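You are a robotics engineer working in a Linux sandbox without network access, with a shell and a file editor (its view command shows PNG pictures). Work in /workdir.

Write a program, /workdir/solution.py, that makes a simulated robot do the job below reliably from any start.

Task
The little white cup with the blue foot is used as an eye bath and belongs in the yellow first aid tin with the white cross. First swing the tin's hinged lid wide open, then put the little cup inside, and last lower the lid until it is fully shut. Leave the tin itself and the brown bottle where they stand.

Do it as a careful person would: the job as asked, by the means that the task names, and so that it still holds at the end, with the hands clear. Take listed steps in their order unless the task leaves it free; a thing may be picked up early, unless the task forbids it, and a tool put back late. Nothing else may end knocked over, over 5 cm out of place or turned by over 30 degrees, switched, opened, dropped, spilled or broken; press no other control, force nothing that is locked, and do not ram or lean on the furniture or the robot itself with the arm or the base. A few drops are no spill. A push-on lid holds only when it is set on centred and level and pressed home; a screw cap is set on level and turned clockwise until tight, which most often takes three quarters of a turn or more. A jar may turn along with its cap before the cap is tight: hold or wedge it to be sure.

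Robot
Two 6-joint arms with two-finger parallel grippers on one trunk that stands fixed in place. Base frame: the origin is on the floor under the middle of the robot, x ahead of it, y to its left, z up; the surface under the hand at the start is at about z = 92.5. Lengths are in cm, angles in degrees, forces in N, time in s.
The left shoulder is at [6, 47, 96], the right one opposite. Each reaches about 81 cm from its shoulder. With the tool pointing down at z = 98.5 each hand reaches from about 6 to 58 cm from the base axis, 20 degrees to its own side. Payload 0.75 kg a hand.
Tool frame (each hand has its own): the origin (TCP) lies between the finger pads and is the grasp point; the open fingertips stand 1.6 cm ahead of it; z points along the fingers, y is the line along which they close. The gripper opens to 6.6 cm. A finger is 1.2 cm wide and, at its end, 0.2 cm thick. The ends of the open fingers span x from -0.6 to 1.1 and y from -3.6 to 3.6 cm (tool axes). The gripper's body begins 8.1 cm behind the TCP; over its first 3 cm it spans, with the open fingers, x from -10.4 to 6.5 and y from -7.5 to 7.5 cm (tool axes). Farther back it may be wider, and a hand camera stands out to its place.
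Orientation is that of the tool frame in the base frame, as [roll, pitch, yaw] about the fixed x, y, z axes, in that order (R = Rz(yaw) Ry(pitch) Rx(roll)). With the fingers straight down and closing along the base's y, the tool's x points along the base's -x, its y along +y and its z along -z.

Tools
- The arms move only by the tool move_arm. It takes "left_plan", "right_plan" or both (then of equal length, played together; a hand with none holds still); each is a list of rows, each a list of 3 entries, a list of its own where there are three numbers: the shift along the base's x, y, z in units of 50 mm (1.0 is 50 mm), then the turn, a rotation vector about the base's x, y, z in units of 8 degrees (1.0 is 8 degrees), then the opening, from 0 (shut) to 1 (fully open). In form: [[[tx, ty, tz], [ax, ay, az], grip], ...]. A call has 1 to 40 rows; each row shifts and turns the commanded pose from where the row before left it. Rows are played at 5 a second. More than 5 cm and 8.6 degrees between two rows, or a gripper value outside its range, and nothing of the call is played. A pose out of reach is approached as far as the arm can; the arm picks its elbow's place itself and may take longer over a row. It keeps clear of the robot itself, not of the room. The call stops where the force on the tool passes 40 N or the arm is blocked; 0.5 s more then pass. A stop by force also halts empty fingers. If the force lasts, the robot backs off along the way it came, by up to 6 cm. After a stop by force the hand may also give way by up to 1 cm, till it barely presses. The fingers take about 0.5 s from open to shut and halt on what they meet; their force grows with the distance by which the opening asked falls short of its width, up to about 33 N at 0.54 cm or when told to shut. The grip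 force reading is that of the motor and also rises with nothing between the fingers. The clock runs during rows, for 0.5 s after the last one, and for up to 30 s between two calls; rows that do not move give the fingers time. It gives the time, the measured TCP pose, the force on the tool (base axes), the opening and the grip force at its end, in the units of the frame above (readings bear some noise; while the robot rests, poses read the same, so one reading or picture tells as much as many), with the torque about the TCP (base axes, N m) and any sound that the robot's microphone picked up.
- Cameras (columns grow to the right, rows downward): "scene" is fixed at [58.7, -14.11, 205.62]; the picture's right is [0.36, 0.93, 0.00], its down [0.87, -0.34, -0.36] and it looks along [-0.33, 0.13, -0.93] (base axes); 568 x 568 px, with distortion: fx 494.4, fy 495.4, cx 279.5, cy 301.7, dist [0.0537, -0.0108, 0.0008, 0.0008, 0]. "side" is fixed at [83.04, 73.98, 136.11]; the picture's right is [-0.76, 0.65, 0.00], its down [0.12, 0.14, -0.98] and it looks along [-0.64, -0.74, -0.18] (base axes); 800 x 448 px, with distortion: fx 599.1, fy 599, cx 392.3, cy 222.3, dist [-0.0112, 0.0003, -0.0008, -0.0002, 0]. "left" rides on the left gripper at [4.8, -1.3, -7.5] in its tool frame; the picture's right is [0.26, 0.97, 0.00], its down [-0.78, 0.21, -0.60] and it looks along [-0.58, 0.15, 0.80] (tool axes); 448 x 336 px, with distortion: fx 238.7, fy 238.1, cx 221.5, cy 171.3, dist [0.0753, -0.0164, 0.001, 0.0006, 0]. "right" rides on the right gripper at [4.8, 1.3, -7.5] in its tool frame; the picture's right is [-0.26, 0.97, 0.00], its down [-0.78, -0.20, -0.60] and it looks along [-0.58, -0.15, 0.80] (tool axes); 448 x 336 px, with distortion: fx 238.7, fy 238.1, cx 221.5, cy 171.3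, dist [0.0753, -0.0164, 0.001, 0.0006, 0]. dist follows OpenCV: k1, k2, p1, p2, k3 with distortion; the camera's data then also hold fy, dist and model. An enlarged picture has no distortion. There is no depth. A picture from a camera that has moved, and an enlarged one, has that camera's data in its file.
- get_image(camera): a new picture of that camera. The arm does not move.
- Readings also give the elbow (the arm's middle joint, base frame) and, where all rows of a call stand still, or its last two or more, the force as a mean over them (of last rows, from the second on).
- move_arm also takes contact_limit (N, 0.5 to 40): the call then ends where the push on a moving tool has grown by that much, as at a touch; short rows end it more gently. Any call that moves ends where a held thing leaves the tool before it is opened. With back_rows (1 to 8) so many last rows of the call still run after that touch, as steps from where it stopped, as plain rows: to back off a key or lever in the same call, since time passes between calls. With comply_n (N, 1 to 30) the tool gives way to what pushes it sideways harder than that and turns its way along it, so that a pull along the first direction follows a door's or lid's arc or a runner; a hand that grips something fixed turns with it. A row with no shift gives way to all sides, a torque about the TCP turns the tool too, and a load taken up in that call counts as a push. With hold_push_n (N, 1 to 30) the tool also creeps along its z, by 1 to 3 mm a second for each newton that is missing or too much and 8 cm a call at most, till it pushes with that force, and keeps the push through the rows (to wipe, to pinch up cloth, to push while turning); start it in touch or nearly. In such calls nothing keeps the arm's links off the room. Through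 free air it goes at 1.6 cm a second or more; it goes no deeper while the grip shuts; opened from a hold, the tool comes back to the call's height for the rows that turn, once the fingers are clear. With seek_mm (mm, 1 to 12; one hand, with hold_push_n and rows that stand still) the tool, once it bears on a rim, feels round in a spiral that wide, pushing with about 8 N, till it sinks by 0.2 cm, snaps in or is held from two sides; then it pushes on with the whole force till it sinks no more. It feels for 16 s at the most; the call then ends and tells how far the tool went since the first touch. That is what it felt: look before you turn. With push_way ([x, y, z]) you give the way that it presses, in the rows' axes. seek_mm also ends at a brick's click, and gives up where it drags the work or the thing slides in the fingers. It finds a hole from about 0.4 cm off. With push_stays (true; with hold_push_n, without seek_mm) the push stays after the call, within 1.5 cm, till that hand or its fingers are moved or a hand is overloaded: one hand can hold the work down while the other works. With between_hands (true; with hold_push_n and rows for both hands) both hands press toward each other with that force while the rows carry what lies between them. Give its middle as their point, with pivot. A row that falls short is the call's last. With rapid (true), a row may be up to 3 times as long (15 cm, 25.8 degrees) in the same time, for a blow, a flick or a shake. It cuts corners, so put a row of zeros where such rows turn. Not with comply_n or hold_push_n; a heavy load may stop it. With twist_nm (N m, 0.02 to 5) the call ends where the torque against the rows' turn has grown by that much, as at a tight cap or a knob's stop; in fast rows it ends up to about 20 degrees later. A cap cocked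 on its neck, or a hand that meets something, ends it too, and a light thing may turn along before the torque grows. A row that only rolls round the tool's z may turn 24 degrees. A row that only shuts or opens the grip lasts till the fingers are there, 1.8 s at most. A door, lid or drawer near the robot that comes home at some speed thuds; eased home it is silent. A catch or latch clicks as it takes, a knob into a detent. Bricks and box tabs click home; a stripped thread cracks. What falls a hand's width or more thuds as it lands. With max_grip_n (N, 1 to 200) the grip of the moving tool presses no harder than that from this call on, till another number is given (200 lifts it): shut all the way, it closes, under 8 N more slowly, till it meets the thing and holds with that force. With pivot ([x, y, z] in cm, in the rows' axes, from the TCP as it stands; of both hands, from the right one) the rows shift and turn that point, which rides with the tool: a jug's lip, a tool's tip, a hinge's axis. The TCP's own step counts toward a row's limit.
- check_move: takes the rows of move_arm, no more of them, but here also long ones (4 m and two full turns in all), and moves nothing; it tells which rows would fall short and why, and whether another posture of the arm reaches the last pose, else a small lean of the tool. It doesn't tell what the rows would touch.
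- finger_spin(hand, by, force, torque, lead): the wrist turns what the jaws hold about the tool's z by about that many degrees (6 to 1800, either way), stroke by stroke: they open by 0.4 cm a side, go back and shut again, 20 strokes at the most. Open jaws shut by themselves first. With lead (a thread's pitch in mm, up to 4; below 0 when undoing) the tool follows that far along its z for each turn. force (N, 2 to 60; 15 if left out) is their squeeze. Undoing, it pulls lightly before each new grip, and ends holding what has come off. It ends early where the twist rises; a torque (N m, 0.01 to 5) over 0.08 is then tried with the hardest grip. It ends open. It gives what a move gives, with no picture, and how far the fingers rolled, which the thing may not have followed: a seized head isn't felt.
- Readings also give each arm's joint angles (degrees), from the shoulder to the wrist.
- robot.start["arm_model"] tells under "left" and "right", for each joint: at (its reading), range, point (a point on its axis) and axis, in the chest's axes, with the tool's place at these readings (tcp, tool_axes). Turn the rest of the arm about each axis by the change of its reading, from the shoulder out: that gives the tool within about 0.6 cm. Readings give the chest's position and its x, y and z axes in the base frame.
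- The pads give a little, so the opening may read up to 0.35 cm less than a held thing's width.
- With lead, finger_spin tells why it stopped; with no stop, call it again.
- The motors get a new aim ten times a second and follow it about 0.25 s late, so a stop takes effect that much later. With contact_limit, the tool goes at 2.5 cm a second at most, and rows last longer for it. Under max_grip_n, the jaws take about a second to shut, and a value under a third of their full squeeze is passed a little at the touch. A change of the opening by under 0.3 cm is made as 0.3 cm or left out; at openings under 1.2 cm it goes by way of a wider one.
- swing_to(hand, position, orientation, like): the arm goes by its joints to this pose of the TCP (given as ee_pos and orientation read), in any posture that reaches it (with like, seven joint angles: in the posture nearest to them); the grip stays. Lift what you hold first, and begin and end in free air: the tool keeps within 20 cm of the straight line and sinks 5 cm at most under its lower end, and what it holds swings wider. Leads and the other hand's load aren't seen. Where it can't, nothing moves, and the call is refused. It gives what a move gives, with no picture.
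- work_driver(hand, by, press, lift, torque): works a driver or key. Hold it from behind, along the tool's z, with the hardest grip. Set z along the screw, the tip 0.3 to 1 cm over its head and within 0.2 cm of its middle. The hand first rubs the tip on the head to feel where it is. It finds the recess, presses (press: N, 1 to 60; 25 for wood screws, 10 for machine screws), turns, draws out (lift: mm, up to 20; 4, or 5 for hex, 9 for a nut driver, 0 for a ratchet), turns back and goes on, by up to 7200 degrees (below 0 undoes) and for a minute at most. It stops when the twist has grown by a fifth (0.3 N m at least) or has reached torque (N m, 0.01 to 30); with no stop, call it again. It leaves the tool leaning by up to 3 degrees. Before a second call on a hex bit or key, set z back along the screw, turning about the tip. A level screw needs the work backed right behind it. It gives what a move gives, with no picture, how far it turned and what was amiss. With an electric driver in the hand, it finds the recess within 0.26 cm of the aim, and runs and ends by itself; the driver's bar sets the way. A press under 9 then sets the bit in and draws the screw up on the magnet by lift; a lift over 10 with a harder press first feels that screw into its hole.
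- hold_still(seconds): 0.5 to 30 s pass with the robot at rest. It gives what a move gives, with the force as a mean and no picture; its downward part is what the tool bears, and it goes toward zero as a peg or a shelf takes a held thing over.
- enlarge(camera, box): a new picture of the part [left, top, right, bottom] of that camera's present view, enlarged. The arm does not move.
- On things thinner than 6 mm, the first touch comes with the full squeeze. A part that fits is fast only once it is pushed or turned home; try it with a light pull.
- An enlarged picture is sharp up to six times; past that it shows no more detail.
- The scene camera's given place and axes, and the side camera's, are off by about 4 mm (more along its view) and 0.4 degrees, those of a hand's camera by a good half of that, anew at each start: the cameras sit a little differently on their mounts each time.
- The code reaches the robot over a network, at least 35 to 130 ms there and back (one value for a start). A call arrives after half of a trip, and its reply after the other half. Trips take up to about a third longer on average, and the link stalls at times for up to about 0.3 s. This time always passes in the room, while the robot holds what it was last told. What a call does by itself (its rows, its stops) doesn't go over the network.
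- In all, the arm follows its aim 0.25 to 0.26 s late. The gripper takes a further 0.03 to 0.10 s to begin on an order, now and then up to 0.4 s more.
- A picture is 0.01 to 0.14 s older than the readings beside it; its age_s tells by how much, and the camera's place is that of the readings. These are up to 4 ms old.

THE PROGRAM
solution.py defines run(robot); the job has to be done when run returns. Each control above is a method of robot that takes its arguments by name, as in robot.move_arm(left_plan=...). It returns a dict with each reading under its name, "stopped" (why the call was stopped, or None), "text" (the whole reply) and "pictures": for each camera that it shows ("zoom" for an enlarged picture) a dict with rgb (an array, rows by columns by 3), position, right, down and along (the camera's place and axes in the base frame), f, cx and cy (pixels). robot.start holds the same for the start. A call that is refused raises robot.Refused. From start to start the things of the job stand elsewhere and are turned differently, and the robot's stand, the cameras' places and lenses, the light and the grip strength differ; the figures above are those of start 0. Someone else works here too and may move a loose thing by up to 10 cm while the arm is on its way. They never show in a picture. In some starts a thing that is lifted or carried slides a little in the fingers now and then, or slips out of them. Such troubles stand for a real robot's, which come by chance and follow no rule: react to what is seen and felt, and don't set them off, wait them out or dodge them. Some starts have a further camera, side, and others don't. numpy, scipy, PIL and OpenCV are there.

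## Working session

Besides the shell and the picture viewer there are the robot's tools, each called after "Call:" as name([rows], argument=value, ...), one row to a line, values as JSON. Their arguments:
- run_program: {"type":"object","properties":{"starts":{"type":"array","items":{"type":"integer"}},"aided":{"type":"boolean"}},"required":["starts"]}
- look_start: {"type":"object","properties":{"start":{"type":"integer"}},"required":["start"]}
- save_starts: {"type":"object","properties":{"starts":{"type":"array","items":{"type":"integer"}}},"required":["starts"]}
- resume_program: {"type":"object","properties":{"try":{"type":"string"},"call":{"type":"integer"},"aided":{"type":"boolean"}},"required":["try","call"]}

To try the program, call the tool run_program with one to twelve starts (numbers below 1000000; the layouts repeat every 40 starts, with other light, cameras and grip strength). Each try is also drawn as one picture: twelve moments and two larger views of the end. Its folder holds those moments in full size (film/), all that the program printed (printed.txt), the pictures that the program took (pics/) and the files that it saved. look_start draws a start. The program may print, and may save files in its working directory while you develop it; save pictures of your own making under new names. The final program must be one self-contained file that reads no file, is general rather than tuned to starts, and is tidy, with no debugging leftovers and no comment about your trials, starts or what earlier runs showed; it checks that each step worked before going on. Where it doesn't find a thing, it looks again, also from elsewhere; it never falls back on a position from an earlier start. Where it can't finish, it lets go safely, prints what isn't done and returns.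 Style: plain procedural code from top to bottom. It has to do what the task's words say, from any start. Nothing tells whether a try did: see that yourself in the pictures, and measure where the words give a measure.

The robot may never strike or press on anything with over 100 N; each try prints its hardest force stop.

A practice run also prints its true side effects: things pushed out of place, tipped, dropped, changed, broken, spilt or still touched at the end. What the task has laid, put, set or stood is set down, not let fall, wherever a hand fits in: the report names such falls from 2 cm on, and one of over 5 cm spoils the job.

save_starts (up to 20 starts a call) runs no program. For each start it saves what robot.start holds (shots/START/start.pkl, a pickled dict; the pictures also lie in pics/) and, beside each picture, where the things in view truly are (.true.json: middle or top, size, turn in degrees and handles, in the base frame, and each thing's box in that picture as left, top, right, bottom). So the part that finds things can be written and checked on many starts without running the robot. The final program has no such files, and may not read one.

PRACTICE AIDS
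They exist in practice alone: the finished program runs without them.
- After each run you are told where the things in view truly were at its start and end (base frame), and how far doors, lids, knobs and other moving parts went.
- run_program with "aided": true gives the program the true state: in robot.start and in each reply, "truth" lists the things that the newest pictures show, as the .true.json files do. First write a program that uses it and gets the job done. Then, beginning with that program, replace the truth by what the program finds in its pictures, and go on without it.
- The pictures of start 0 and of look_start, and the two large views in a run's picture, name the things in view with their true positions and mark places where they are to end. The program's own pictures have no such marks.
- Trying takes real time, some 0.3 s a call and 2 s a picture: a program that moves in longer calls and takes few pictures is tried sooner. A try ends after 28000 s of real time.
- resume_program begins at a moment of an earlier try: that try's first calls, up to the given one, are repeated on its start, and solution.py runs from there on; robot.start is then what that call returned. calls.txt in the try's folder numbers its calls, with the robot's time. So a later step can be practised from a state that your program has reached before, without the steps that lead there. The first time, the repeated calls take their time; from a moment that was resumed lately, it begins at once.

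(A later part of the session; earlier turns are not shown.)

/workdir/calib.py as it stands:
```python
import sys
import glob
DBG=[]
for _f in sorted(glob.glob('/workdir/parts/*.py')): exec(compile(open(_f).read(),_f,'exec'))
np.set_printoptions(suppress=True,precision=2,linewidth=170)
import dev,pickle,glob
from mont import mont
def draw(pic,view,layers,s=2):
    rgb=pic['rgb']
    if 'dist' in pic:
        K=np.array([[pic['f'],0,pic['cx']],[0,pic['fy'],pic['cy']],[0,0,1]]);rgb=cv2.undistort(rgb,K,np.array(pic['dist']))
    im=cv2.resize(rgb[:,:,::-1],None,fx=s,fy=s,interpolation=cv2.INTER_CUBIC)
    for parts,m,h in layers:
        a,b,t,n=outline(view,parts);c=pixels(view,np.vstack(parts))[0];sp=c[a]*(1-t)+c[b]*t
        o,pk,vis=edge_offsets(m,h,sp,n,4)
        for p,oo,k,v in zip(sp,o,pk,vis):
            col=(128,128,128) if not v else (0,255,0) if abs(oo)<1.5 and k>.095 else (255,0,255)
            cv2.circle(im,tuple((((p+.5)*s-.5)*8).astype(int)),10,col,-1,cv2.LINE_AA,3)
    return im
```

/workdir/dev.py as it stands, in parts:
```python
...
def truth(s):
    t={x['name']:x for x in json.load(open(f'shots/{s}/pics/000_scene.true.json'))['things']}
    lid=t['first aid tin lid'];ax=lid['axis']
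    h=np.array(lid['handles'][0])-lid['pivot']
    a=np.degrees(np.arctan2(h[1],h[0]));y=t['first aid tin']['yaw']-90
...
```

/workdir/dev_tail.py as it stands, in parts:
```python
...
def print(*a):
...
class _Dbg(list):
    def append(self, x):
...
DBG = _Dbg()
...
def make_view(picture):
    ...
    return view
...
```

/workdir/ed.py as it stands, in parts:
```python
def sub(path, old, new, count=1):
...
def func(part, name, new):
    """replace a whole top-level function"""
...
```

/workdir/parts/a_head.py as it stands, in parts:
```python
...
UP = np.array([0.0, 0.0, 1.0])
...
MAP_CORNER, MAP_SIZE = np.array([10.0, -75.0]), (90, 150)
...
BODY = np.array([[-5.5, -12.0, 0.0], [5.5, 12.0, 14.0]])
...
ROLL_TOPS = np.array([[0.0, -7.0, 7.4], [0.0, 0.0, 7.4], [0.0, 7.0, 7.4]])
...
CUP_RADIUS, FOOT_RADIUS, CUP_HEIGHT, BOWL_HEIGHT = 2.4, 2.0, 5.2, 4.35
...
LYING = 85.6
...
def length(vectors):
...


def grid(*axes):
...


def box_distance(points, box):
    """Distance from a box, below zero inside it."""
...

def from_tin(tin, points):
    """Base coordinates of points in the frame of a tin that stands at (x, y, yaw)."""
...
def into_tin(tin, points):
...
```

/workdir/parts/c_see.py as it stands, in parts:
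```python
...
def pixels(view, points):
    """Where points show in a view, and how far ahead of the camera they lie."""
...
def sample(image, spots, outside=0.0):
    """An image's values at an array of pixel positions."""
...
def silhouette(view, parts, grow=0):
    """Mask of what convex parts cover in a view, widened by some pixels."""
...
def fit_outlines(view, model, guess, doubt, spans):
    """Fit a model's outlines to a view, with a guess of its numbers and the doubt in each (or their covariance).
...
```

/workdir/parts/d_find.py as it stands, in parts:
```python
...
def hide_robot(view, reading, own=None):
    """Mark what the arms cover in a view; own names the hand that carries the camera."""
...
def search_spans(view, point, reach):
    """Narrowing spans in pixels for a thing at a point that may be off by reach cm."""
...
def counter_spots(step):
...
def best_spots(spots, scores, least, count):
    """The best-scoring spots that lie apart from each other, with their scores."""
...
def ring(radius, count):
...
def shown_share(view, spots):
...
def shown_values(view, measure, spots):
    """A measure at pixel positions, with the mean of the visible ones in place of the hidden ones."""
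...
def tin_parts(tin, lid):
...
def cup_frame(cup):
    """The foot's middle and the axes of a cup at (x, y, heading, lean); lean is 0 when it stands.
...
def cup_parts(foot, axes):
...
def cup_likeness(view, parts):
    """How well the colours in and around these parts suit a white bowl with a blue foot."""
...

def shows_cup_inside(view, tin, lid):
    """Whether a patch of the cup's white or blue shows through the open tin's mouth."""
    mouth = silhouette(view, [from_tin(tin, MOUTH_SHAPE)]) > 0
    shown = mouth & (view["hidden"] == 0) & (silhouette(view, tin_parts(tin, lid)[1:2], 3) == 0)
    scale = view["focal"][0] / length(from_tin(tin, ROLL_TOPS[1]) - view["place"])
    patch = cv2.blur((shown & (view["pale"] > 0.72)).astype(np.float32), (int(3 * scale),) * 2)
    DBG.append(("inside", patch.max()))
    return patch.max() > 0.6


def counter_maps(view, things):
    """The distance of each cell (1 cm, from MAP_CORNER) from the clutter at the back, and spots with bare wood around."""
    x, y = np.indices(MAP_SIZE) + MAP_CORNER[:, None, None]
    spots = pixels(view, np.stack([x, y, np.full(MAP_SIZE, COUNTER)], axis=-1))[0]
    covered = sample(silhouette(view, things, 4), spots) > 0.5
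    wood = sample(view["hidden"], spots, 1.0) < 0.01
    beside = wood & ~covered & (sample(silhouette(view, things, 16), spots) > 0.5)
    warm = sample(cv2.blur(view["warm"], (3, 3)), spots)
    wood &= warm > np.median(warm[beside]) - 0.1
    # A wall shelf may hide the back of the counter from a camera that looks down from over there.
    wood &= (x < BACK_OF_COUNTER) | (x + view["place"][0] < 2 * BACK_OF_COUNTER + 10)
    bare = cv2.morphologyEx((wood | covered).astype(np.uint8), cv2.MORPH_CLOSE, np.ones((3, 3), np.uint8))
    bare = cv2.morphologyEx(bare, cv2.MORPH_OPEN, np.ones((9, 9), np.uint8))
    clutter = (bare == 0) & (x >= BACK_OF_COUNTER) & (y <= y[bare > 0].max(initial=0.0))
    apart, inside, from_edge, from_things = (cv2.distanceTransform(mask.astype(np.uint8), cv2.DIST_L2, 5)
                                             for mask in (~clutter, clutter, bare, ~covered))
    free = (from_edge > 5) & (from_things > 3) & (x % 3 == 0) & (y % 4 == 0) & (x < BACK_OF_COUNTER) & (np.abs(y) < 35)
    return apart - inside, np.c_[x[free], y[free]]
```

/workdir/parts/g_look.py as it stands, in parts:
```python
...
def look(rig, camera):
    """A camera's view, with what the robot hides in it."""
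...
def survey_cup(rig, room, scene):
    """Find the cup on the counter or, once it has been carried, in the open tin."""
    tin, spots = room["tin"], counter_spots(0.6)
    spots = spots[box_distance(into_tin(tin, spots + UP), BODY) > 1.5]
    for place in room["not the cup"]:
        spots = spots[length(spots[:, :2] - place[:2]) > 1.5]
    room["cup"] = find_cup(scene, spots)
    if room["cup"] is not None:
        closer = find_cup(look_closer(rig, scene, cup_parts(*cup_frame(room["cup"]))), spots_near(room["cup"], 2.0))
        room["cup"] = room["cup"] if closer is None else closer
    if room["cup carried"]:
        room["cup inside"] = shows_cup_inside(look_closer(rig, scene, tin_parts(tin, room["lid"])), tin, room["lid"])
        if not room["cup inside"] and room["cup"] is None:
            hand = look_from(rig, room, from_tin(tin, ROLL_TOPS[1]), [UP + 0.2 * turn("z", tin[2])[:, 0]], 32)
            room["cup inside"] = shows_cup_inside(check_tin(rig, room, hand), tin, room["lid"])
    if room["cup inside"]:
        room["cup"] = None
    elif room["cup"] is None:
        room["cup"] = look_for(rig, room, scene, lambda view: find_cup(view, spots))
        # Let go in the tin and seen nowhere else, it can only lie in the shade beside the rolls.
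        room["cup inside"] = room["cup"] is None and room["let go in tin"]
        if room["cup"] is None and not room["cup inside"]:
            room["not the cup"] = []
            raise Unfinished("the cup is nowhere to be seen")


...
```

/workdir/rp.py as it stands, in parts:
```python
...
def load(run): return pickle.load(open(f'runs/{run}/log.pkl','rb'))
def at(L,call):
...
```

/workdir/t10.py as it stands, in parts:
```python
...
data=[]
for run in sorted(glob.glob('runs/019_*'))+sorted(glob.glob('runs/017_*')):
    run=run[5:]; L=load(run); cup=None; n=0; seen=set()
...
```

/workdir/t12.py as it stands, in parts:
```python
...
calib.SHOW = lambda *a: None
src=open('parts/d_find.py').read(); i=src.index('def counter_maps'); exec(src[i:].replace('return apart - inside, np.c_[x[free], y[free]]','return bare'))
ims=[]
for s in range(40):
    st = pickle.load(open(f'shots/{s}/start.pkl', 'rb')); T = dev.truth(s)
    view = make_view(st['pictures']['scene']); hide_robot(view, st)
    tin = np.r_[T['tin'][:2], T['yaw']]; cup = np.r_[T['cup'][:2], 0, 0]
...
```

View /workdir/v/m.png

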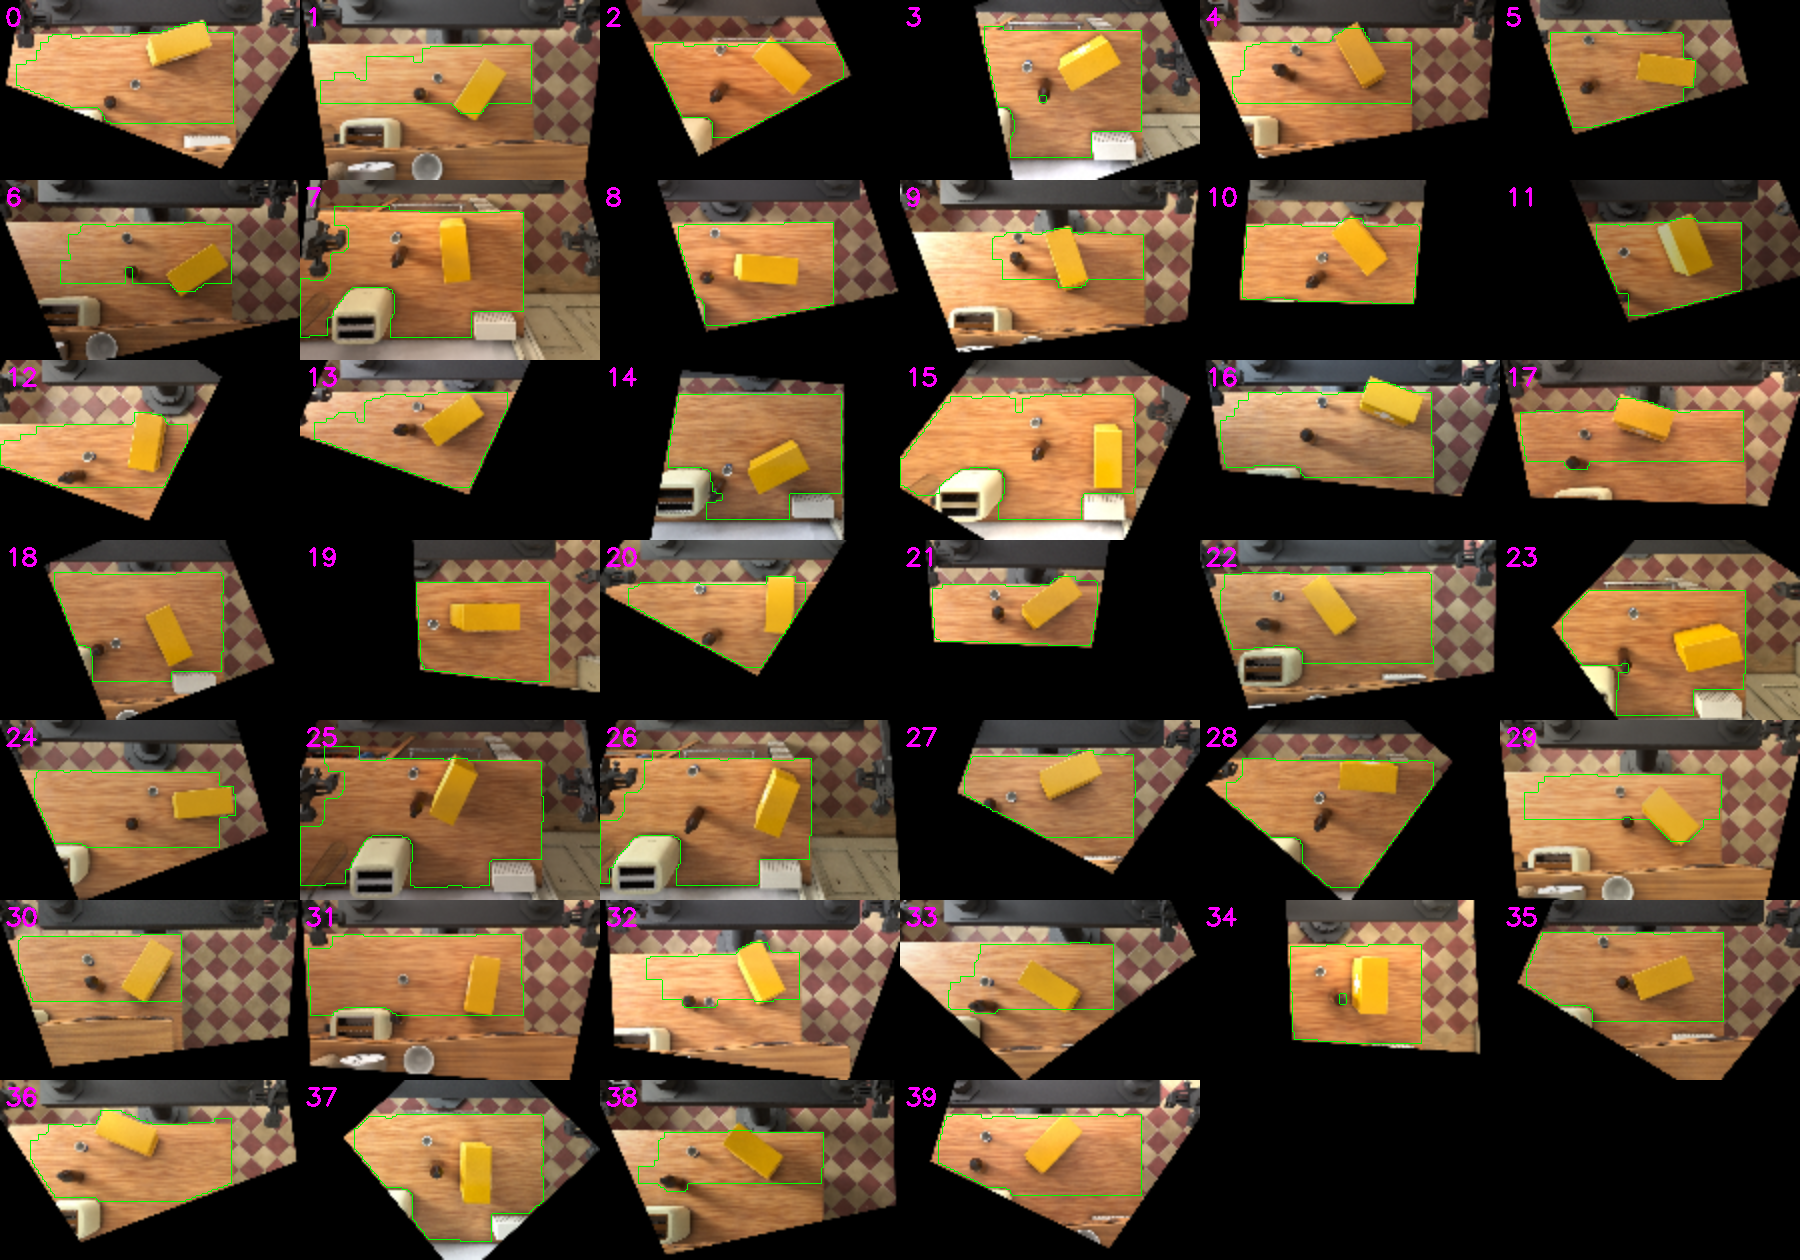

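```bash
cd /workdir && export OMP_NUM_THREADS=1; cp -r parts old/parts3
python - <<'EOF'
from ed import *
func("d","shows_cup_inside",'''
def shows_cup_inside(view, tin, lid):
    """Whether the bright ring of the cup's rim shows in the open tin, at the height that it has on top of a roll."""
    shown = (silhouette(view, tin_parts(tin, lid)[1:2], 3) == 0) & (view["hidden"] == 0) & (view["pale"] > 0.5)
    centres = grid(np.arange(-2.5, 2.6, 0.2), np.arange(-9.5, 9.6, 0.2), [ROLL_TOPS[0, 2] + CUP_HEIGHT])
    inner, rim, outer = (pixels(view, from_tin(tin, centres[:, None] + np.c_[ring(radius, 20), np.zeros(20)]))[0]
                         for radius in (1.4, 2.25, 3.0))
    brighter = sample(view["light"], rim) - np.maximum(sample(view["light"], inner), sample(view["light"], outer))
    share = np.mean((brighter > 0.15) & (sample(shown.astype(np.float32), rim) > 0.5), axis=1).max()
    DBG.append(("inside", share))
    return share > 0.5
''')
sub("d",'''    """The distance of each cell (1 cm, from MAP_CORNER) from the clutter at the back, and spots with bare wood around."""''',
'''    """Each cell's (1 cm, from MAP_CORNER) distance from the clutter at the back, spots with bare wood around, and the front edge."""''')
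sub("d","    return apart - inside, np.c_[x[free], y[free]]",
'''    fronts = np.where(bare > 0, x, np.inf).min(axis=0)
    return apart - inside, np.c_[x[free], y[free]], np.median(fronts[np.isfinite(fronts)]) if bare.any() else 0.0''')
EOF
cat > t8.py <<'EOF'
from rp import *
import re,sys,glob
def cands(view, spots):
    centre, depth = pixels(view, spots + 3.3 * UP)
    scale = (view["focal"][0] / np.maximum(depth, 5.0))[:, None, None]
    inner = centre[:, None] + scale * np.vstack([ring(0.7, 4), ring(1.6, 8)])
    rim, outer = (centre[:, None] + scale * ring(radius, 16) for radius in (2.0, 3.8))
    around = shown_values(view, "pale", outer)
    scores = shown_values(view, "pale", inner).mean(axis=1) - np.percentile(around, (50, 75), axis=1).mean(axis=0)
    bright = shown_values(view, "light", rim).max(axis=1) > np.median(shown_values(view, "light", outer), axis=1) - 0.45
    scores[~bright | (np.percentile(around, 25, axis=1) > 0.55) | (depth < 5)
           | (shown_share(view, inner) < 0.6) | (shown_share(view, outer) < 0.4)] = 0
    out=[]
    for spot, sc in best_spots(spots, scores, 0.17, 3):
        best=(-9,)
        for heading, lean in [(0, 0)] + [(heading, LYING) for heading in range(0, 360, 45)]:
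            def model(n):
                return [(cup_parts(*cup_frame(np.r_[n, lean])), view["pale"], view["hidden"])]
            cup, share, count, _ = fit_outlines(view, model, [spot[0], spot[1], heading], [1.5, 1.5, 25], search_spans(view, spot, 1.5)[::2])
            cup = np.r_[cup, lean]
            merit = cup_likeness(view, cup_parts(*cup_frame(cup))) + (0.0 if lean else 0.08)
            girth=4*count*pixels(view,spot)[1]/view['focal'][0]
            if merit>best[0]: best=(merit,share,girth,cup,sc)
        out.append(best)
    return out
def rep(view,spots,cup,tag):
    got=False
    for m,sh,c,cp,sc in cands(view,spots):
        true=length(cp[:2]-cup['centre'][:2])<4.5; got|=true
        if m>0.45 or true: print('TRUE ' if true else 'false',f'merit {m:.2f} share {sh:.2f} girth {c:.1f} sc {sc:.2f}',tag,cp,cup.get('tilt'),flush=True)
    return got
if sys.argv[1]=='s':
  for s in range(60):
    st = pickle.load(open(f'shots/{s}/start.pkl', 'rb')); T = dev.truth(s)
    view = make_view(st['pictures']['scene']); hide_robot(view, st)
    if not rep(view,counter_spots(0.6),T['all']['egg cup'],f'shot {s}'): print('MISSED',s)
else:
  for run in sorted(glob.glob('runs/019_*')):
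    run=run[5:]; L=load(run); seen=set(); cup=None
    for f in L['fits']:
        for x in f['truth'] or []:
            if x['name']=='egg cup': cup=x
        if 'survey' not in f['state'][2]: continue
        cam=list(f['pictures'])[0]; rig,room,_=at(L,f['call'])
        if room['tin'] is None: continue
        if cam=='zoom':
            view=calib.make_view(f['pictures']['zoom']); hide_robot(view,f['reading'])
        else: view=calib.look(rig,cam)
        key=(cam,tuple(cup['centre']),tuple(view['centre'].round(-2)),tuple(view['place'].round(-1)),room['lid']>50)
        if key in seen: continue
        seen.add(key)
        spots=counter_spots(0.6); spots=spots[box_distance(into_tin(room['tin'], spots + UP), BODY) > 1.5]
        rep(view,spots,cup,f"{cam} {run[9:]} {f['call']}")
EOF
(python t8.py s > v/c_s.txt &  python t8.py r > v/c_r.txt; wait); cat v/c_s.txt v/c_r.txt | grep -v ^TRUE; echo; cat v/c_s.txt v/c_r.txt | grep ^TRUE | sort -k5 -n | head -14; echo;  cat v/c_s.txt v/c_r.txt | grep ^TRUE | sort -k7 -n | head -14;  echo;  cat v/c_s.txt v/c_r.txt | grep ^TRUE | sort -k3 -n | head -10
```

```text
false merit 0.61 share 0.28 girth 4.1 sc 0.30 shot 0 [ 65.23 -32.59  -0.59   0.  ] 0
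false merit 0.55 share 0.44 girth 10.1 sc 0.22 shot 0 [ 60.47 -20.97  -0.01   0.  ] 0
false merit 0.51 share 0.39 girth 8.6 sc 0.20 shot 1 [ 70.6  -47.1   -0.53   0.  ] 0
false merit 0.50 share 0.00 girth 0.0 sc 0.30 shot 3 [ 63.42 -24.76   0.07   0.  ] 0
false merit 0.61 share 0.30 girth 5.3 sc 0.24 shot 4 [ 68.84 -49.02   0.91   0.  ] 0
false merit 0.48 share 0.23 girth 4.5 sc 0.22 shot 5 [ 53.08 -32.87  -0.26   0.  ] 0
false merit 0.61 share 0.40 girth 7.5 sc 0.32 shot 6 [ 69.91 -50.01  -0.95   0.  ] 0
false merit 0.49 share 0.35 girth 7.9 sc 0.24 shot 7 [ 22.86 -27.07   1.38   0.  ] 0
false merit 0.54 share 0.32 girth 7.1 sc 0.25 shot 8 [ 59.25 -21.7    2.31   0.  ] 0
false merit 0.55 share 0.36 girth 7.9 sc 0.29 shot 9 [ 74.45 -42.27  -1.41   0.  ] 0
false merit 0.59 share 0.34 girth 6.6 sc 0.33 shot 11 [34.71  5.3  -1.5   0.  ] 0
false merit 0.49 share 0.41 girth 6.0 sc 0.21 shot 11 [ 67.2  -13.61 141.67  85.6 ] 0
false merit 0.54 share 0.32 girth 6.7 sc 0.23 shot 15 [ 70.56 -49.39  -1.01   0.  ] 0
false merit 0.71 share 0.29 girth 3.4 sc 0.28 shot 16 [ 64.84 -46.78  -0.76   0.  ] 0
false merit 0.59 share 0.58 girth 5.9 sc 0.21 shot 17 [ 75.68 -44.41 222.91  85.6 ] 0
false merit 0.46 share 0.25 girth 5.0 sc 0.22 shot 18 [ 24.23 -13.58  -1.19   0.  ] 0
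false merit 0.49 share 0.59 girth 11.9 sc 0.21 shot 18 [24.31  7.11  0.32  0.  ] 0
false merit 0.49 share 0.30 girth 5.6 sc 0.23 shot 20 [ 59.21 -20.1    1.12   0.  ] 0
false merit 0.52 share 0.24 girth 5.3 sc 0.19 shot 21 [ 45.14 -27.17   1.81   0.  ] 0
false merit 0.58 share 0.29 girth 6.6 sc 0.26 shot 22 [ 65.52 -48.2    1.27   0.  ] 0
false merit 0.55 share 0.21 girth 5.4 sc 0.21 shot 22 [75.75 17.49 -0.81  0.  ] 0
false merit 0.48 share 0.35 girth 7.9 sc 0.19 shot 23 [ 32.29 -20.14   0.22   0.  ] 0
false merit 0.56 share 0.12 girth 1.4 sc 0.18 shot 23 [ 73.02 -31.15   0.     0.  ] 0
false merit 0.46 share 0.17 girth 3.8 sc 0.29 shot 24 [34.44  3.3  -1.08  0.  ] 0
false merit 0.59 share 0.40 girth 5.9 sc 0.18 shot 24 [ 73.39 -43.54   0.49   0.  ] 0
false merit 0.55 share 0.38 girth 8.1 sc 0.26 shot 26 [ 25.65 -30.75  -0.09   0.  ] 0
false merit 0.72 share 0.41 girth 4.3 sc 0.37 shot 27 [ 52.44 -30.86   0.34   0.  ] 0
false merit 0.58 share 0.05 girth 0.6 sc 0.24 shot 28 [ 68.81 -34.4   -0.08   0.  ] 0
false merit 0.51 share 0.32 girth 7.0 sc 0.19 shot 28 [27.99 23.68 -1.21  0.  ] 0
false merit 0.51 share 0.38 girth 8.3 sc 0.18 shot 29 [ 74.46 -49.9   -0.41   0.  ] 0
false merit 0.45 share 0.24 girth 5.5 sc 0.21 shot 32 [ 59.44 -31.85  -0.75   0.  ] 0
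false merit 0.64 share 0.25 girth 4.7 sc 0.25 shot 34 [58.64 -4.56  2.3   0.  ] 0
false merit 0.66 share 0.35 girth 4.7 sc 0.26 shot 35 [ 64.61 -39.65  -0.8    0.  ] 0
false merit 0.66 share 0.30 girth 5.3 sc 0.32 shot 36 [ 70.37 -41.25  -0.31   0.  ] 0
false merit 0.57 share 0.26 girth 3.8 sc 0.27 shot 37 [ 65.51 -27.61  51.15  85.6 ] 0
false merit 0.51 share 0.30 girth 7.0 sc 0.22 shot 37 [56.92 -7.81 -6.92 85.6 ] 0
false merit 0.72 share 0.33 girth 6.3 sc 0.29 shot 38 [ 73.49 -45.66   0.79   0.  ] 0
false merit 0.64 share 0.50 girth 4.9 sc 0.31 shot 39 [ 64.77 -25.38 175.32  85.6 ] 0
false merit 0.46 share 0.31 girth 6.5 sc 0.21 shot 39 [ 50.79 -38.43  -0.38   0.  ] 0
false merit 0.56 share 0.05 girth 0.6 sc 0.30 shot 40 [75.39 29.87 -0.1   0.  ] 0
false merit 0.55 share 0.17 girth 2.5 sc 0.25 shot 40 [ 65.34 -30.58   0.61   0.  ] 0
false merit 0.46 share 0.11 girth 2.3 sc 0.21 shot 42 [45.13  9.84 -0.26  0.  ] 0
false merit 0.67 share 0.32 girth 5.9 sc 0.30 shot 43 [ 65.16 -42.53   0.22   0.  ] 0
false merit 0.45 share 0.09 girth 1.9 sc 0.18 shot 44 [ 70.16 -39.46   0.49   0.  ] 0
false merit 0.48 share 0.24 girth 5.0 sc 0.18 shot 45 [ 22.47 -36.31  -0.38   0.  ] 0
false merit 0.68 share 0.39 girth 4.9 sc 0.33 shot 46 [ 69.59 -43.95   1.21   0.  ] 0
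false merit 0.55 share 0.41 girth 8.0 sc 0.20 shot 47 [ 48.44 -27.37   0.45   0.  ] 0
false merit 0.53 share 0.23 girth 4.7 sc 0.26 shot 48 [ 59.09 -26.06  -4.76   0.  ] 0
false merit 0.63 share 0.33 girth 4.0 sc 0.40 shot 50 [ 68.98 -29.74 277.43  85.6 ] 0
false merit 0.50 share 0.18 girth 3.5 sc 0.24 shot 50 [ 58.97 -15.25  -0.31   0.  ] 0
false merit 0.81 share 0.36 girth 4.4 sc 0.32 shot 51 [ 71.31 -21.03  -2.09   0.  ] 0
false merit 0.51 share 0.35 girth 6.9 sc 0.27 shot 53 [ 22.01 -22.59   0.88   0.  ] 0
false merit 0.64 share 0.35 girth 7.4 sc 0.31 shot 54 [ 65.04 -43.74  -0.05   0.  ] 0
false merit 0.59 share 0.19 girth 4.7 sc 0.27 shot 54 [ 65.02 -27.16   0.4    0.  ] 0
false merit 0.50 share 0.31 girth 6.6 sc 0.23 shot 56 [ 52.22 -21.09   1.44   0.  ] 0
false merit 0.70 share 0.29 girth 2.8 sc 0.29 shot 57 [ 75.37 -24.72  -0.65   0.  ] 0
false merit 0.67 share 0.32 girth 4.4 sc 0.29 shot 58 [ 65.05 -40.29  -0.39   0.  ] 0
false merit 0.58 share 0.40 girth 3.5 sc 0.33 shot 59 [ 69.04 -28.48 178.    85.6 ] 0
false merit 0.57 share 0.40 girth 9.9 sc 0.28 shot 59 [ 60.61 -23.3    0.67  85.6 ] 0
false merit 0.55 share 0.05 girth 0.6 sc 0.30 scene 40 48 [75.37 29.87 -0.02  0.  ] 0
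false merit 0.55 share 0.13 girth 1.9 sc 0.25 scene 40 48 [ 65.34 -30.59   0.62   0.  ] 0
false merit 0.56 share 0.05 girth 0.6 sc 0.30 scene 40 122 [75.41 29.9  -0.15  0.  ] 0
false merit 0.55 share 0.13 girth 1.9 sc 0.25 scene 40 122 [ 65.34 -30.62   0.58   0.  ] 0
false merit 0.55 share 0.05 girth 0.6 sc 0.30 scene 40 205 [75.38 29.86 -0.02  0.  ] 1
false merit 0.55 share 0.17 girth 2.5 sc 0.24 scene 40 205 [ 65.35 -30.59   0.64   0.  ] 1
false merit 0.56 share 0.05 girth 0.6 sc 0.30 scene 40 259 [75.42 29.82 -0.1   0.  ] 1
false merit 0.55 share 0.13 girth 1.9 sc 0.24 scene 40 259 [ 65.34 -30.57   0.63   0.  ] 1
false merit 0.61 share 0.32 girth 4.5 sc 0.20 scene 40 259 [72.09 42.14 -1.23  0.  ] 1
false merit 0.59 share 0.16 girth 1.6 sc 0.17 right 41 6 [ 68.01   1.32 176.33  85.6 ] 0
false merit 0.46 share 0.46 girth 9.7 sc 0.28 scene 41 94 [27.64 11.66  0.65  0.  ] 0
false merit 0.46 share 0.39 girth 8.5 sc 0.29 scene 41 167 [27.6  11.81  0.51  0.  ] 1
false merit 0.54 share 0.21 girth 2.9 sc 0.34 right 41 176 [ 59.79 -12.38  -0.12   0.  ] 1
false merit 0.45 share 0.17 girth 3.8 sc 0.18 right 41 176 [66.23 -9.48  0.11  0.  ] 1
false merit 0.55 share 0.13 girth 1.6 sc 0.17 right 41 176 [ 65.91 -28.76   0.25   0.  ] 1
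false merit 0.60 share 0.38 girth 7.1 sc 0.34 left 41 181 [28.74 13.86 -3.67  0.  ] 1
false merit 0.55 share 0.29 girth 4.6 sc 0.39 left 41 184 [54.82 37.67 -4.03 85.6 ] 1
false merit 0.46 share 0.40 girth 5.3 sc 0.23 left 41 184 [24.46 -3.75  0.31  0.  ] 1
false merit 0.52 share 0.20 girth 4.6 sc 0.20 right 41 189 [ 68.57 -43.91  -0.17   0.  ] 1
false merit 0.51 share 0.41 girth 9.2 sc 0.27 left 41 194 [29.85 27.52 -0.35  0.  ] 1
false merit 0.45 share 0.40 girth 8.5 sc 0.28 scene 41 245 [27.64 11.65  1.09  0.  ] 1
false merit 0.46 share 0.07 girth 1.4 sc 0.25 right 41 248 [49.56 39.9   0.03  0.  ] 1
false merit 0.57 share 0.58 girth 10.1 sc 0.29 right 42 4 [ 58.59 -13.4  215.75  85.6 ] 0
false merit 0.54 share 0.00 girth 0.0 sc 0.26 right 42 4 [ 69.4 -34.4   0.    0. ] 0
false merit 0.52 share 0.07 girth 1.3 sc 0.26 zoom 42 6 [ 29.99 -10.   234.38  85.6 ] 0
false merit 0.51 share 0.06 girth 1.2 sc 0.23 zoom 42 94 [ 29.96 -10.07 233.72  85.6 ] 0
false merit 0.46 share 0.28 girth 5.0 sc 0.25 zoom 42 242 [29.65  2.75  3.07  0.  ] 1
false merit 0.60 share 0.47 girth 6.4 sc 0.41 right 42 295 [ 27.44   2.98 136.22  85.6 ] 1
false merit 0.60 share 0.15 girth 1.3 sc 0.23 zoom 46 2 [28.64 10.42  1.05  0.  ] 0
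false merit 0.60 share 0.63 girth 3.8 sc 0.22 zoom 46 2 [29.16 17.04  1.24 85.6 ] 0
false merit 0.63 share 0.12 girth 1.2 sc 0.18 zoom 46 7 [ 28.85 -14.27  -0.77   0.  ] 0
false merit 0.69 share 0.39 girth 4.9 sc 0.33 scene 46 69 [ 69.59 -43.94   1.2    0.  ] 0
false merit 0.68 share 0.39 girth 4.9 sc 0.33 scene 46 149 [ 69.59 -43.94   1.23   0.  ] 0
false merit 0.63 share 0.15 girth 1.5 sc 0.18 zoom 46 150 [ 28.85 -14.77   0.8    0.  ] 0
false merit 0.69 share 0.44 girth 5.6 sc 0.33 scene 46 221 [ 69.59 -43.93   1.13   0.  ] 1
false merit 0.53 share 0.34 girth 7.3 sc 0.18 scene 46 221 [29.36 17.94  0.78  0.  ] 1
false merit 0.73 share 0.05 girth 0.7 sc 0.28 zoom 46 222 [ 71.37 -49.01   1.84   0.  ] 1
false merit 0.49 share 0.30 girth 4.7 sc 0.34 zoom 46 223 [28.33  8.85 -0.21  0.  ] 1
false merit 0.63 share 0.27 girth 3.6 sc 0.25 zoom 46 223 [28.34 18.42  3.6   0.  ] 1
false merit 0.52 share 0.00 girth 0.0 sc 0.25 right 46 257 [ 69.4 -31.4   0.    0. ] 1
false merit 0.58 share 0.23 girth 5.3 sc 0.35 left 46 265 [ 64.02 -10.77   1.61   0.  ] 1
false merit 0.47 share 0.41 girth 9.6 sc 0.26 left 46 265 [ 70.87 -11.3    2.26  85.6 ] 1
false merit 0.53 share 0.30 girth 5.2 sc 0.18 right 46 270 [ 26.8  -29.15  -0.8    0.  ] 1
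false merit 0.53 share 0.21 girth 4.6 sc 0.18 right 46 270 [ 67.13 -42.93  -2.58   0.  ] 1
false merit 0.48 share 0.24 girth 5.2 sc 0.28 left 46 275 [29.03 30.53 -1.17  0.  ] 1
false merit 0.59 share 0.34 girth 7.1 sc 0.17 left 46 275 [54.63 43.93  0.23  0.  ] 1
false merit 0.69 share 0.39 girth 4.9 sc 0.33 scene 46 325 [ 69.59 -43.94   1.17   0.  ] 1
false merit 0.57 share 0.45 girth 7.5 sc 0.29 left 46 328 [ 32.13 -40.9  225.58  85.6 ] 1
false merit 0.79 share 0.38 girth 4.9 sc 0.32 scene 51 66 [ 71.18 -21.12  -1.76   0.  ] 0
false merit 0.80 share 0.38 girth 4.9 sc 0.32 scene 51 109 [ 71.28 -21.06  -2.18   0.  ] 88
false merit 0.69 share 0.25 girth 4.1 sc 0.23 zoom 51 110 [ 70.12 -22.01 165.41  85.6 ] 88
false merit 0.54 share 0.31 girth 1.9 sc 0.19 zoom 51 110 [ 68.88 -11.58 216.06  85.6 ] 88
false merit 0.46 share 0.47 girth 10.3 sc 0.27 left 51 122 [28.2  20.37 -2.04  0.  ] 88
false merit 0.61 share 0.17 girth 3.4 sc 0.35 right 51 127 [ 70.63 -39.56  -0.64   0.  ] 88
false merit 0.69 share 0.29 girth 4.4 sc 0.32 right 51 127 [ 75.38 -42.2   -0.25   0.  ] 88
false merit 0.80 share 0.38 girth 4.9 sc 0.32 scene 51 211 [ 71.27 -21.06  -1.86   0.  ] 0
false merit 0.80 share 0.38 girth 4.9 sc 0.32 scene 51 247 [ 71.25 -21.08  -1.82   0.  ] 0
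false merit 0.80 share 0.38 girth 4.9 sc 0.32 scene 51 276 [ 71.28 -21.06  -2.26   0.  ] 0
false merit 0.81 share 0.38 girth 4.9 sc 0.32 scene 51 321 [ 71.29 -21.06  -2.15   0.  ] 0
false merit 0.80 share 0.39 girth 4.9 sc 0.32 scene 51 416 [ 71.2  -21.12  -1.29   0.  ] 0
false merit 0.80 share 0.35 girth 4.4 sc 0.32 scene 51 530 [ 71.3  -21.04  -2.37   0.  ] 0
false merit 0.52 share 0.00 girth 0.0 sc 0.28 right 54 4 [ 65.78 -29.63   0.     0.  ] 0
false merit 0.55 share 0.47 girth 4.6 sc 0.31 left 54 9 [ 25.71  11.77 137.68  85.6 ] 0
false merit 0.46 share 0.33 girth 7.8 sc 0.21 left 54 9 [26.11 21.4   0.85  0.  ] 0
false merit 0.46 share 0.22 girth 5.1 sc 0.22 right 54 20 [ 26.82 -40.37  -0.73   0.  ] 0
false merit 0.49 share 0.05 girth 0.7 sc 0.18 left 54 25 [26.37 25.35  0.12  0.  ] 0
false merit 0.61 share 0.14 girth 1.6 sc 0.36 zoom 54 33 [71.79 -2.4   2.76  0.  ] 0
false merit 0.64 share 0.35 girth 7.4 sc 0.31 scene 54 106 [ 65.03 -43.75  -0.09   0.  ] 0
false merit 0.58 share 0.19 girth 4.7 sc 0.27 scene 54 106 [ 65.01 -27.25   0.51   0.  ] 0
false merit 0.64 share 0.35 girth 7.4 sc 0.31 scene 54 190 [ 65.04 -43.74  -0.04   0.  ] 0
false merit 0.59 share 0.19 girth 4.7 sc 0.27 scene 54 190 [ 65.02 -27.19   0.44   0.  ] 0
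false merit 0.61 share 0.14 girth 1.6 sc 0.36 zoom 54 191 [71.79 -2.4   2.71  0.  ] 0
false merit 0.64 share 0.35 girth 7.4 sc 0.31 scene 54 272 [ 65.04 -43.74  -0.12   0.  ] 0
false merit 0.58 share 0.19 girth 4.7 sc 0.27 scene 54 272 [ 65.02 -27.24   0.57   0.  ] 0
false merit 0.66 share 0.41 girth 2.9 sc 0.34 zoom 54 273 [25.46  8.24 -1.88 85.6 ] 0
false merit 0.77 share 0.24 girth 1.7 sc 0.27 zoom 54 273 [ 25.17  -3.63 124.35  85.6 ] 0
false merit 0.64 share 0.35 girth 7.4 sc 0.31 scene 54 359 [ 65.04 -43.75  -0.1    0.  ] 1
false merit 0.59 share 0.19 girth 4.7 sc 0.27 scene 54 359 [ 65.02 -27.21   0.62   0.  ] 1
false merit 0.59 share 0.46 girth 10.2 sc 0.22 scene 54 359 [ 64.1  -34.06  -0.72   0.  ] 1
false merit 0.84 share 0.23 girth 2.2 sc 0.32 zoom 54 360 [ 75.56 -35.37   4.58   0.  ] 1
false merit 0.64 share 0.12 girth 2.3 sc 0.31 zoom 54 360 [ 65.43 -43.24  -3.77   0.  ] 1
false merit 0.60 share 0.12 girth 2.1 sc 0.30 zoom 54 360 [ 63.8  -34.51  -6.76   0.  ] 1
false merit 0.64 share 0.35 girth 7.4 sc 0.31 scene 54 426 [ 65.04 -43.74  -0.07   0.  ] 1
false merit 0.59 share 0.21 girth 4.7 sc 0.27 scene 54 426 [ 65.02 -27.19   0.78   0.  ] 1
false merit 0.59 share 0.50 girth 11.2 sc 0.21 scene 54 426 [ 64.15 -33.95  -1.27   0.  ] 1
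false merit 0.70 share 0.13 girth 1.5 sc 0.33 zoom 63 2 [34.6  14.31  0.66  0.  ] 0
false merit 0.65 share 0.25 girth 2.2 sc 0.32 zoom 63 2 [ 34.78   0.53 125.33  85.6 ] 0
false merit 0.49 share 0.43 girth 3.7 sc 0.20 zoom 63 2 [34.12  8.61  2.75  0.  ] 0
false merit 0.52 share 0.21 girth 2.8 sc 0.23 left 63 5 [63.87 45.24 -2.18  0.  ] 0
false merit 0.48 share 0.21 girth 2.7 sc 0.23 zoom 63 6 [34.26 -5.68  0.87  0.  ] 0
false merit 0.55 share 0.29 girth 6.4 sc 0.24 scene 63 109 [ 75.5  -43.39   0.95   0.  ] 0
false merit 0.48 share 0.19 girth 2.6 sc 0.23 zoom 63 110 [34.26 -5.68  0.7   0.  ] 0
false merit 0.55 share 0.29 girth 6.4 sc 0.25 scene 63 215 [ 75.5  -43.37   0.9    0.  ] 0
false merit 0.49 share 0.11 girth 2.0 sc 0.19 zoom 63 216 [35.61 14.    0.02  0.  ] 0
false merit 0.56 share 0.29 girth 6.4 sc 0.24 scene 63 304 [ 75.5  -43.3    0.91   0.  ] 0
false merit 0.52 share 0.21 girth 3.3 sc 0.41 zoom 63 305 [34.2  -0.25 -1.71  0.  ] 0
false merit 0.51 share 0.16 girth 2.9 sc 0.18 zoom 63 305 [34.51 14.6   2.92  0.  ] 0
false merit 0.47 share 0.29 girth 4.2 sc 0.30 left 63 308 [ 39.96 -30.84 130.64  85.6 ] 0
false merit 0.55 share 0.32 girth 7.3 sc 0.24 scene 63 360 [ 75.49 -43.37   0.67   0.  ] 0
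false merit 0.47 share 0.35 girth 8.4 sc 0.19 scene 63 360 [ 67.02 -17.99   0.19   0.  ] 0
false merit 0.72 share 0.33 girth 4.0 sc 0.32 scene 65 79 [ 71.26 -41.37  -0.66   0.  ] 0
false merit 0.45 share 0.27 girth 3.7 sc 0.38 left 65 82 [ 53.58 -42.15  -0.17   0.  ] 0
false merit 0.59 share 0.25 girth 2.6 sc 0.35 left 65 82 [ 55.02 -48.1    0.07   0.  ] 0
false merit 0.70 share 0.03 girth 0.4 sc 0.25 zoom 65 83 [ 74.87 -47.67  -0.41   0.  ] 0
false merit 0.57 share 0.04 girth 0.7 sc 0.18 zoom 65 93 [ 73.44 -44.94   3.17   0.  ] 0
false merit 0.72 share 0.28 girth 3.3 sc 0.32 scene 65 179 [ 71.26 -41.37  -0.66   0.  ] 0
false merit 0.58 share 0.38 girth 4.0 sc 0.29 left 65 182 [ 54.38 -48.12  -0.1    0.  ] 0
false merit 0.72 share 0.28 girth 3.3 sc 0.32 scene 65 281 [ 71.26 -41.37  -0.71   0.  ] 3
false merit 0.60 share 0.04 girth 0.6 sc 0.21 scene 65 281 [ 69.34 -22.64   0.64   0.  ] 3
false merit 0.63 share 0.08 girth 1.0 sc 0.18 zoom 65 282 [ 73.61 -46.01   3.31   0.  ] 3
false merit 0.46 share 0.38 girth 8.1 sc 0.27 left 65 294 [31.45 14.42 -1.12  0.  ] 3
false merit 0.72 share 0.33 girth 4.0 sc 0.32 scene 65 349 [ 71.26 -41.37  -0.7    0.  ] 3
false merit 0.59 share 0.09 girth 1.3 sc 0.21 scene 65 349 [ 69.46 -22.37   0.28   0.  ] 3
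false merit 0.49 share 0.46 girth 6.1 sc 0.34 left 65 352 [22.13 -2.81 -0.51  0.  ] 3
false merit 0.73 share 0.44 girth 4.2 sc 0.35 zoom 69 2 [63.87 -7.92  2.51  0.  ] 0
false merit 0.48 share 0.21 girth 4.1 sc 0.25 scene 69 27 [64.09 -6.05 -2.89  0.  ] 0
false merit 0.48 share 0.21 girth 4.1 sc 0.25 scene 69 118 [64.02 -6.16 -1.82  0.  ] 0
false merit 0.49 share 0.30 girth 7.1 sc 0.25 scene 69 134 [64.16 -7.24  9.88 85.6 ] 0
false merit 0.50 share 0.38 girth 8.8 sc 0.25 scene 69 215 [64.18 -7.19  9.57 85.6 ] 0
false merit 0.48 share 0.32 girth 7.1 sc 0.26 scene 69 301 [64.18 -7.18  7.   85.6 ] 2
false merit 0.53 share 0.24 girth 4.2 sc 0.27 zoom 69 302 [63.85 -8.    5.77  0.  ] 2
false merit 0.49 share 0.27 girth 5.3 sc 0.25 scene 69 354 [64.14 -6.21  0.05  0.  ] 2
false merit 0.54 share 0.18 girth 3.3 sc 0.36 right 70 5 [74.83 -3.57 -0.14  0.  ] 0
false merit 0.55 share 0.15 girth 2.5 sc 0.21 scene 70 59 [ 76.04  -8.02 264.81  85.6 ] 0
false merit 0.54 share 0.07 girth 0.8 sc 0.27 left 70 62 [ 35.94 -21.82   0.02   0.  ] 0
false merit 0.55 share 0.19 girth 3.1 sc 0.21 scene 70 152 [ 76.03  -8.04 264.45  85.6 ] 0
false merit 0.55 share 0.15 girth 2.5 sc 0.20 scene 70 227 [ 76.03  -8.02 264.69  85.6 ] 0
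false merit 0.55 share 0.15 girth 2.5 sc 0.20 scene 70 311 [ 76.03  -7.99 264.79  85.6 ] 1
false merit 0.47 share 0.25 girth 2.4 sc 0.20 zoom 70 312 [ 51.53 -29.17  -1.89   0.  ] 1
false merit 0.49 share 0.27 girth 4.5 sc 0.23 right 70 323 [ 56.07 -24.25   1.29   0.  ] 1
false merit 0.55 share 0.33 girth 4.6 sc 0.22 right 70 323 [ 24.94 -12.81   1.17   0.  ] 1
false merit 0.57 share 0.23 girth 4.3 sc 0.40 left 70 331 [24.25 -1.14  0.57  0.  ] 1
false merit 0.53 share 0.24 girth 3.4 sc 0.29 left 70 331 [74.81 -7.21  0.26  0.  ] 1
false merit 0.60 share 0.24 girth 5.1 sc 0.37 right 70 336 [ 73.53 -10.97  -0.59   0.  ] 1
false merit 0.54 share 0.14 girth 1.6 sc 0.26 right 70 336 [ 56.16 -20.05   0.13   0.  ] 1
false merit 0.58 share 0.29 girth 4.5 sc 0.23 right 70 336 [ 24.58 -33.71   0.53   0.  ] 1
false merit 0.55 share 0.20 girth 3.1 sc 0.20 scene 70 397 [ 76.02  -8.04 264.31  85.6 ] 1
false merit 0.46 share 0.13 girth 2.5 sc 0.17 scene 70 397 [ 54.48 -29.77  -2.     0.  ] 1
false merit 0.72 share 0.28 girth 5.7 sc 0.30 zoom 75 2 [ 76.43  12.78 175.22  85.6 ] 0
false merit 0.54 share 0.09 girth 1.0 sc 0.25 zoom 75 3 [ 22.4  -25.92  -4.36   0.  ] 0
false merit 0.77 share 0.50 girth 7.2 sc 0.32 scene 75 75 [ 76.25  12.74 175.04  85.6 ] 0
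false merit 0.54 share 0.07 girth 0.8 sc 0.25 zoom 75 76 [ 22.42 -26.05  -1.41   0.  ] 0
false merit 0.77 share 0.50 girth 7.2 sc 0.32 scene 75 151 [ 76.27  12.73 175.02  85.6 ] 0
false merit 0.65 share 0.00 girth 0.0 sc 0.27 zoom 75 152 [23.09 -9.23  0.72  0.  ] 0
false merit 0.77 share 0.50 girth 7.2 sc 0.32 scene 75 253 [ 76.26  12.74 174.94  85.6 ] 2
false merit 0.83 share 0.74 girth 5.3 sc 0.33 zoom 75 255 [ 76.55  12.78 172.    85.6 ] 2
false merit 0.49 share 0.28 girth 2.3 sc 0.17 zoom 75 255 [23.47  0.74 80.97 85.6 ] 2
false merit 0.59 share 0.32 girth 3.4 sc 0.28 zoom 77 2 [53.79 -7.23 -0.49  0.  ] 0
false merit 0.55 share 0.32 girth 5.9 sc 0.22 scene 77 72 [ 75.32 -23.29 273.07  85.6 ] 0
false merit 0.54 share 0.29 girth 5.3 sc 0.21 scene 77 160 [ 75.29 -23.3  273.14  85.6 ] 1
false merit 0.69 share 0.26 girth 2.8 sc 0.23 zoom 77 161 [ 76.34  22.57 174.5   85.6 ] 1
false merit 0.61 share 0.25 girth 3.2 sc 0.33 left 77 164 [26.63 20.81 -0.37  0.  ] 1
false merit 0.58 share 0.18 girth 2.4 sc 0.21 scene 77 218 [ 75.08 -21.67  -0.45   0.  ] 1
false merit 0.68 share 0.29 girth 3.0 sc 0.17 left 77 221 [68.13 11.48  1.31  0.  ] 1

TRUE  merit -0.16 share 0.15 girth 1.6 sc 0.38 right 54 16 [ 63.99 -11.11 180.58  85.6 ] 0
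TRUE  merit 0.33 share 0.27 girth 3.9 sc 0.30 scene 51 109 [ 37.29 -23.93   2.3    0.  ] 88
TRUE  merit 0.87 share 0.53 girth 2.3 sc 0.30 zoom 41 7 [47.94 -5.33 38.49 85.6 ] 0
TRUE  merit 0.65 share 0.62 girth 11.4 sc 0.26 zoom 65 95 [ 35.5  -17.84   2.13   0.  ] 0
TRUE  merit 0.70 share 0.72 girth 14.3 sc 0.24 scene 65 79 [ 35.47 -18.     8.26   0.  ] 0
TRUE  merit 0.94 share 0.72 girth 15.5 sc 0.39 shot 48 [ 35.92 -18.73   4.89   0.  ] 0
TRUE  merit 0.65 share 0.75 girth 14.6 sc 0.23 shot 9 [ 39.85 -15.47  -0.51   0.  ] 0
TRUE  merit 1.06 share 0.78 girth 19.3 sc 0.33 right 51 127 [ 37.23 -28.06 245.98  85.6 ] 88
TRUE  merit 0.94 share 0.79 girth 13.6 sc 0.40 zoom 42 94 [ 35.02 -15.64  -0.29   0.  ] 0
TRUE  merit 0.97 share 0.79 girth 14.4 sc 0.30 zoom 65 3 [ 35.51 -17.83   0.69   0.  ] 0
TRUE  merit 0.94 share 0.80 girth 13.7 sc 0.39 zoom 42 6 [ 35.02 -15.64  -0.51   0.  ] 0
TRUE  merit 1.03 share 0.81 girth 13.8 sc 0.44 zoom 69 135 [ 55.55 -16.86   0.16   0.  ] 0
TRUE  merit 0.97 share 0.82 girth 18.1 sc 0.41 scene 69 27 [ 46.02 -14.     1.76   0.  ] 0
TRUE  merit 1.09 share 0.82 girth 14.1 sc 0.40 zoom 69 216 [41.84 -7.72  0.73  0.  ] 0

TRUE  merit -0.16 share 0.15 girth 1.6 sc 0.38 right 54 16 [ 63.99 -11.11 180.58  85.6 ] 0
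TRUE  merit 0.87 share 0.53 girth 2.3 sc 0.30 zoom 41 7 [47.94 -5.33 38.49 85.6 ] 0
TRUE  merit 0.33 share 0.27 girth 3.9 sc 0.30 scene 51 109 [ 37.29 -23.93   2.3    0.  ] 88
TRUE  merit 0.96 share 0.87 girth 6.9 sc 0.27 zoom 54 26 [ 63.13 -11.03  -0.36   0.  ] 0
TRUE  merit 0.65 share 0.62 girth 11.4 sc 0.26 zoom 65 95 [ 35.5  -17.84   2.13   0.  ] 0
TRUE  merit 1.00 share 0.93 girth 11.6 sc 0.36 zoom 41 2 [47.18 -5.83  4.02  0.  ] 0
TRUE  merit 0.94 share 0.79 girth 13.6 sc 0.40 zoom 42 94 [ 35.02 -15.64  -0.29   0.  ] 0
TRUE  merit 0.94 share 0.80 girth 13.7 sc 0.39 zoom 42 6 [ 35.02 -15.64  -0.51   0.  ] 0
TRUE  merit 1.03 share 0.81 girth 13.8 sc 0.44 zoom 69 135 [ 55.55 -16.86   0.16   0.  ] 0
TRUE  merit 1.09 share 0.82 girth 14.1 sc 0.40 zoom 69 216 [41.84 -7.72  0.73  0.  ] 0
TRUE  merit 0.70 share 0.72 girth 14.3 sc 0.24 scene 65 79 [ 35.47 -18.     8.26   0.  ] 0
TRUE  merit 0.96 share 0.83 girth 14.4 sc 0.32 zoom 63 216 [41.89  8.8  -1.52  0.  ] 0
TRUE  merit 0.97 share 0.79 girth 14.4 sc 0.30 zoom 65 3 [ 35.51 -17.83   0.69   0.  ] 0
TRUE  merit 1.15 share 0.90 girth 14.5 sc 0.41 right 54 4 [ 64.34 -11.54  -1.63   0.  ] 0

TRUE  merit -0.16 share 0.15 girth 1.6 sc 0.38 right 54 16 [ 63.99 -11.11 180.58  85.6 ] 0
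TRUE  merit 0.33 share 0.27 girth 3.9 sc 0.30 scene 51 109 [ 37.29 -23.93   2.3    0.  ] 88
TRUE  merit 0.65 share 0.62 girth 11.4 sc 0.26 zoom 65 95 [ 35.5  -17.84   2.13   0.  ] 0
TRUE  merit 0.65 share 0.75 girth 14.6 sc 0.23 shot 9 [ 39.85 -15.47  -0.51   0.  ] 0
TRUE  merit 0.70 share 0.72 girth 14.3 sc 0.24 scene 65 79 [ 35.47 -18.     8.26   0.  ] 0
TRUE  merit 0.80 share 0.86 girth 18.9 sc 0.26 shot 29 [ 46.19 -15.14  -1.15   0.  ] 0
TRUE  merit 0.81 share 0.86 girth 18.2 sc 0.26 shot 38 [ 45.95 -27.77  -0.68   0.  ] 0
TRUE  merit 0.83 share 0.85 girth 16.9 sc 0.29 shot 6 [ 39.56 -11.37  -0.12   0.  ] 0
TRUE  merit 0.84 share 0.95 girth 21.4 sc 0.36 scene 42 93 [ 34.98 -15.71  -2.59   0.  ] 0
TRUE  merit 0.84 share 0.95 girth 21.4 sc 0.36 shot 42 [ 34.98 -15.7   -2.16   0.  ] 0
```

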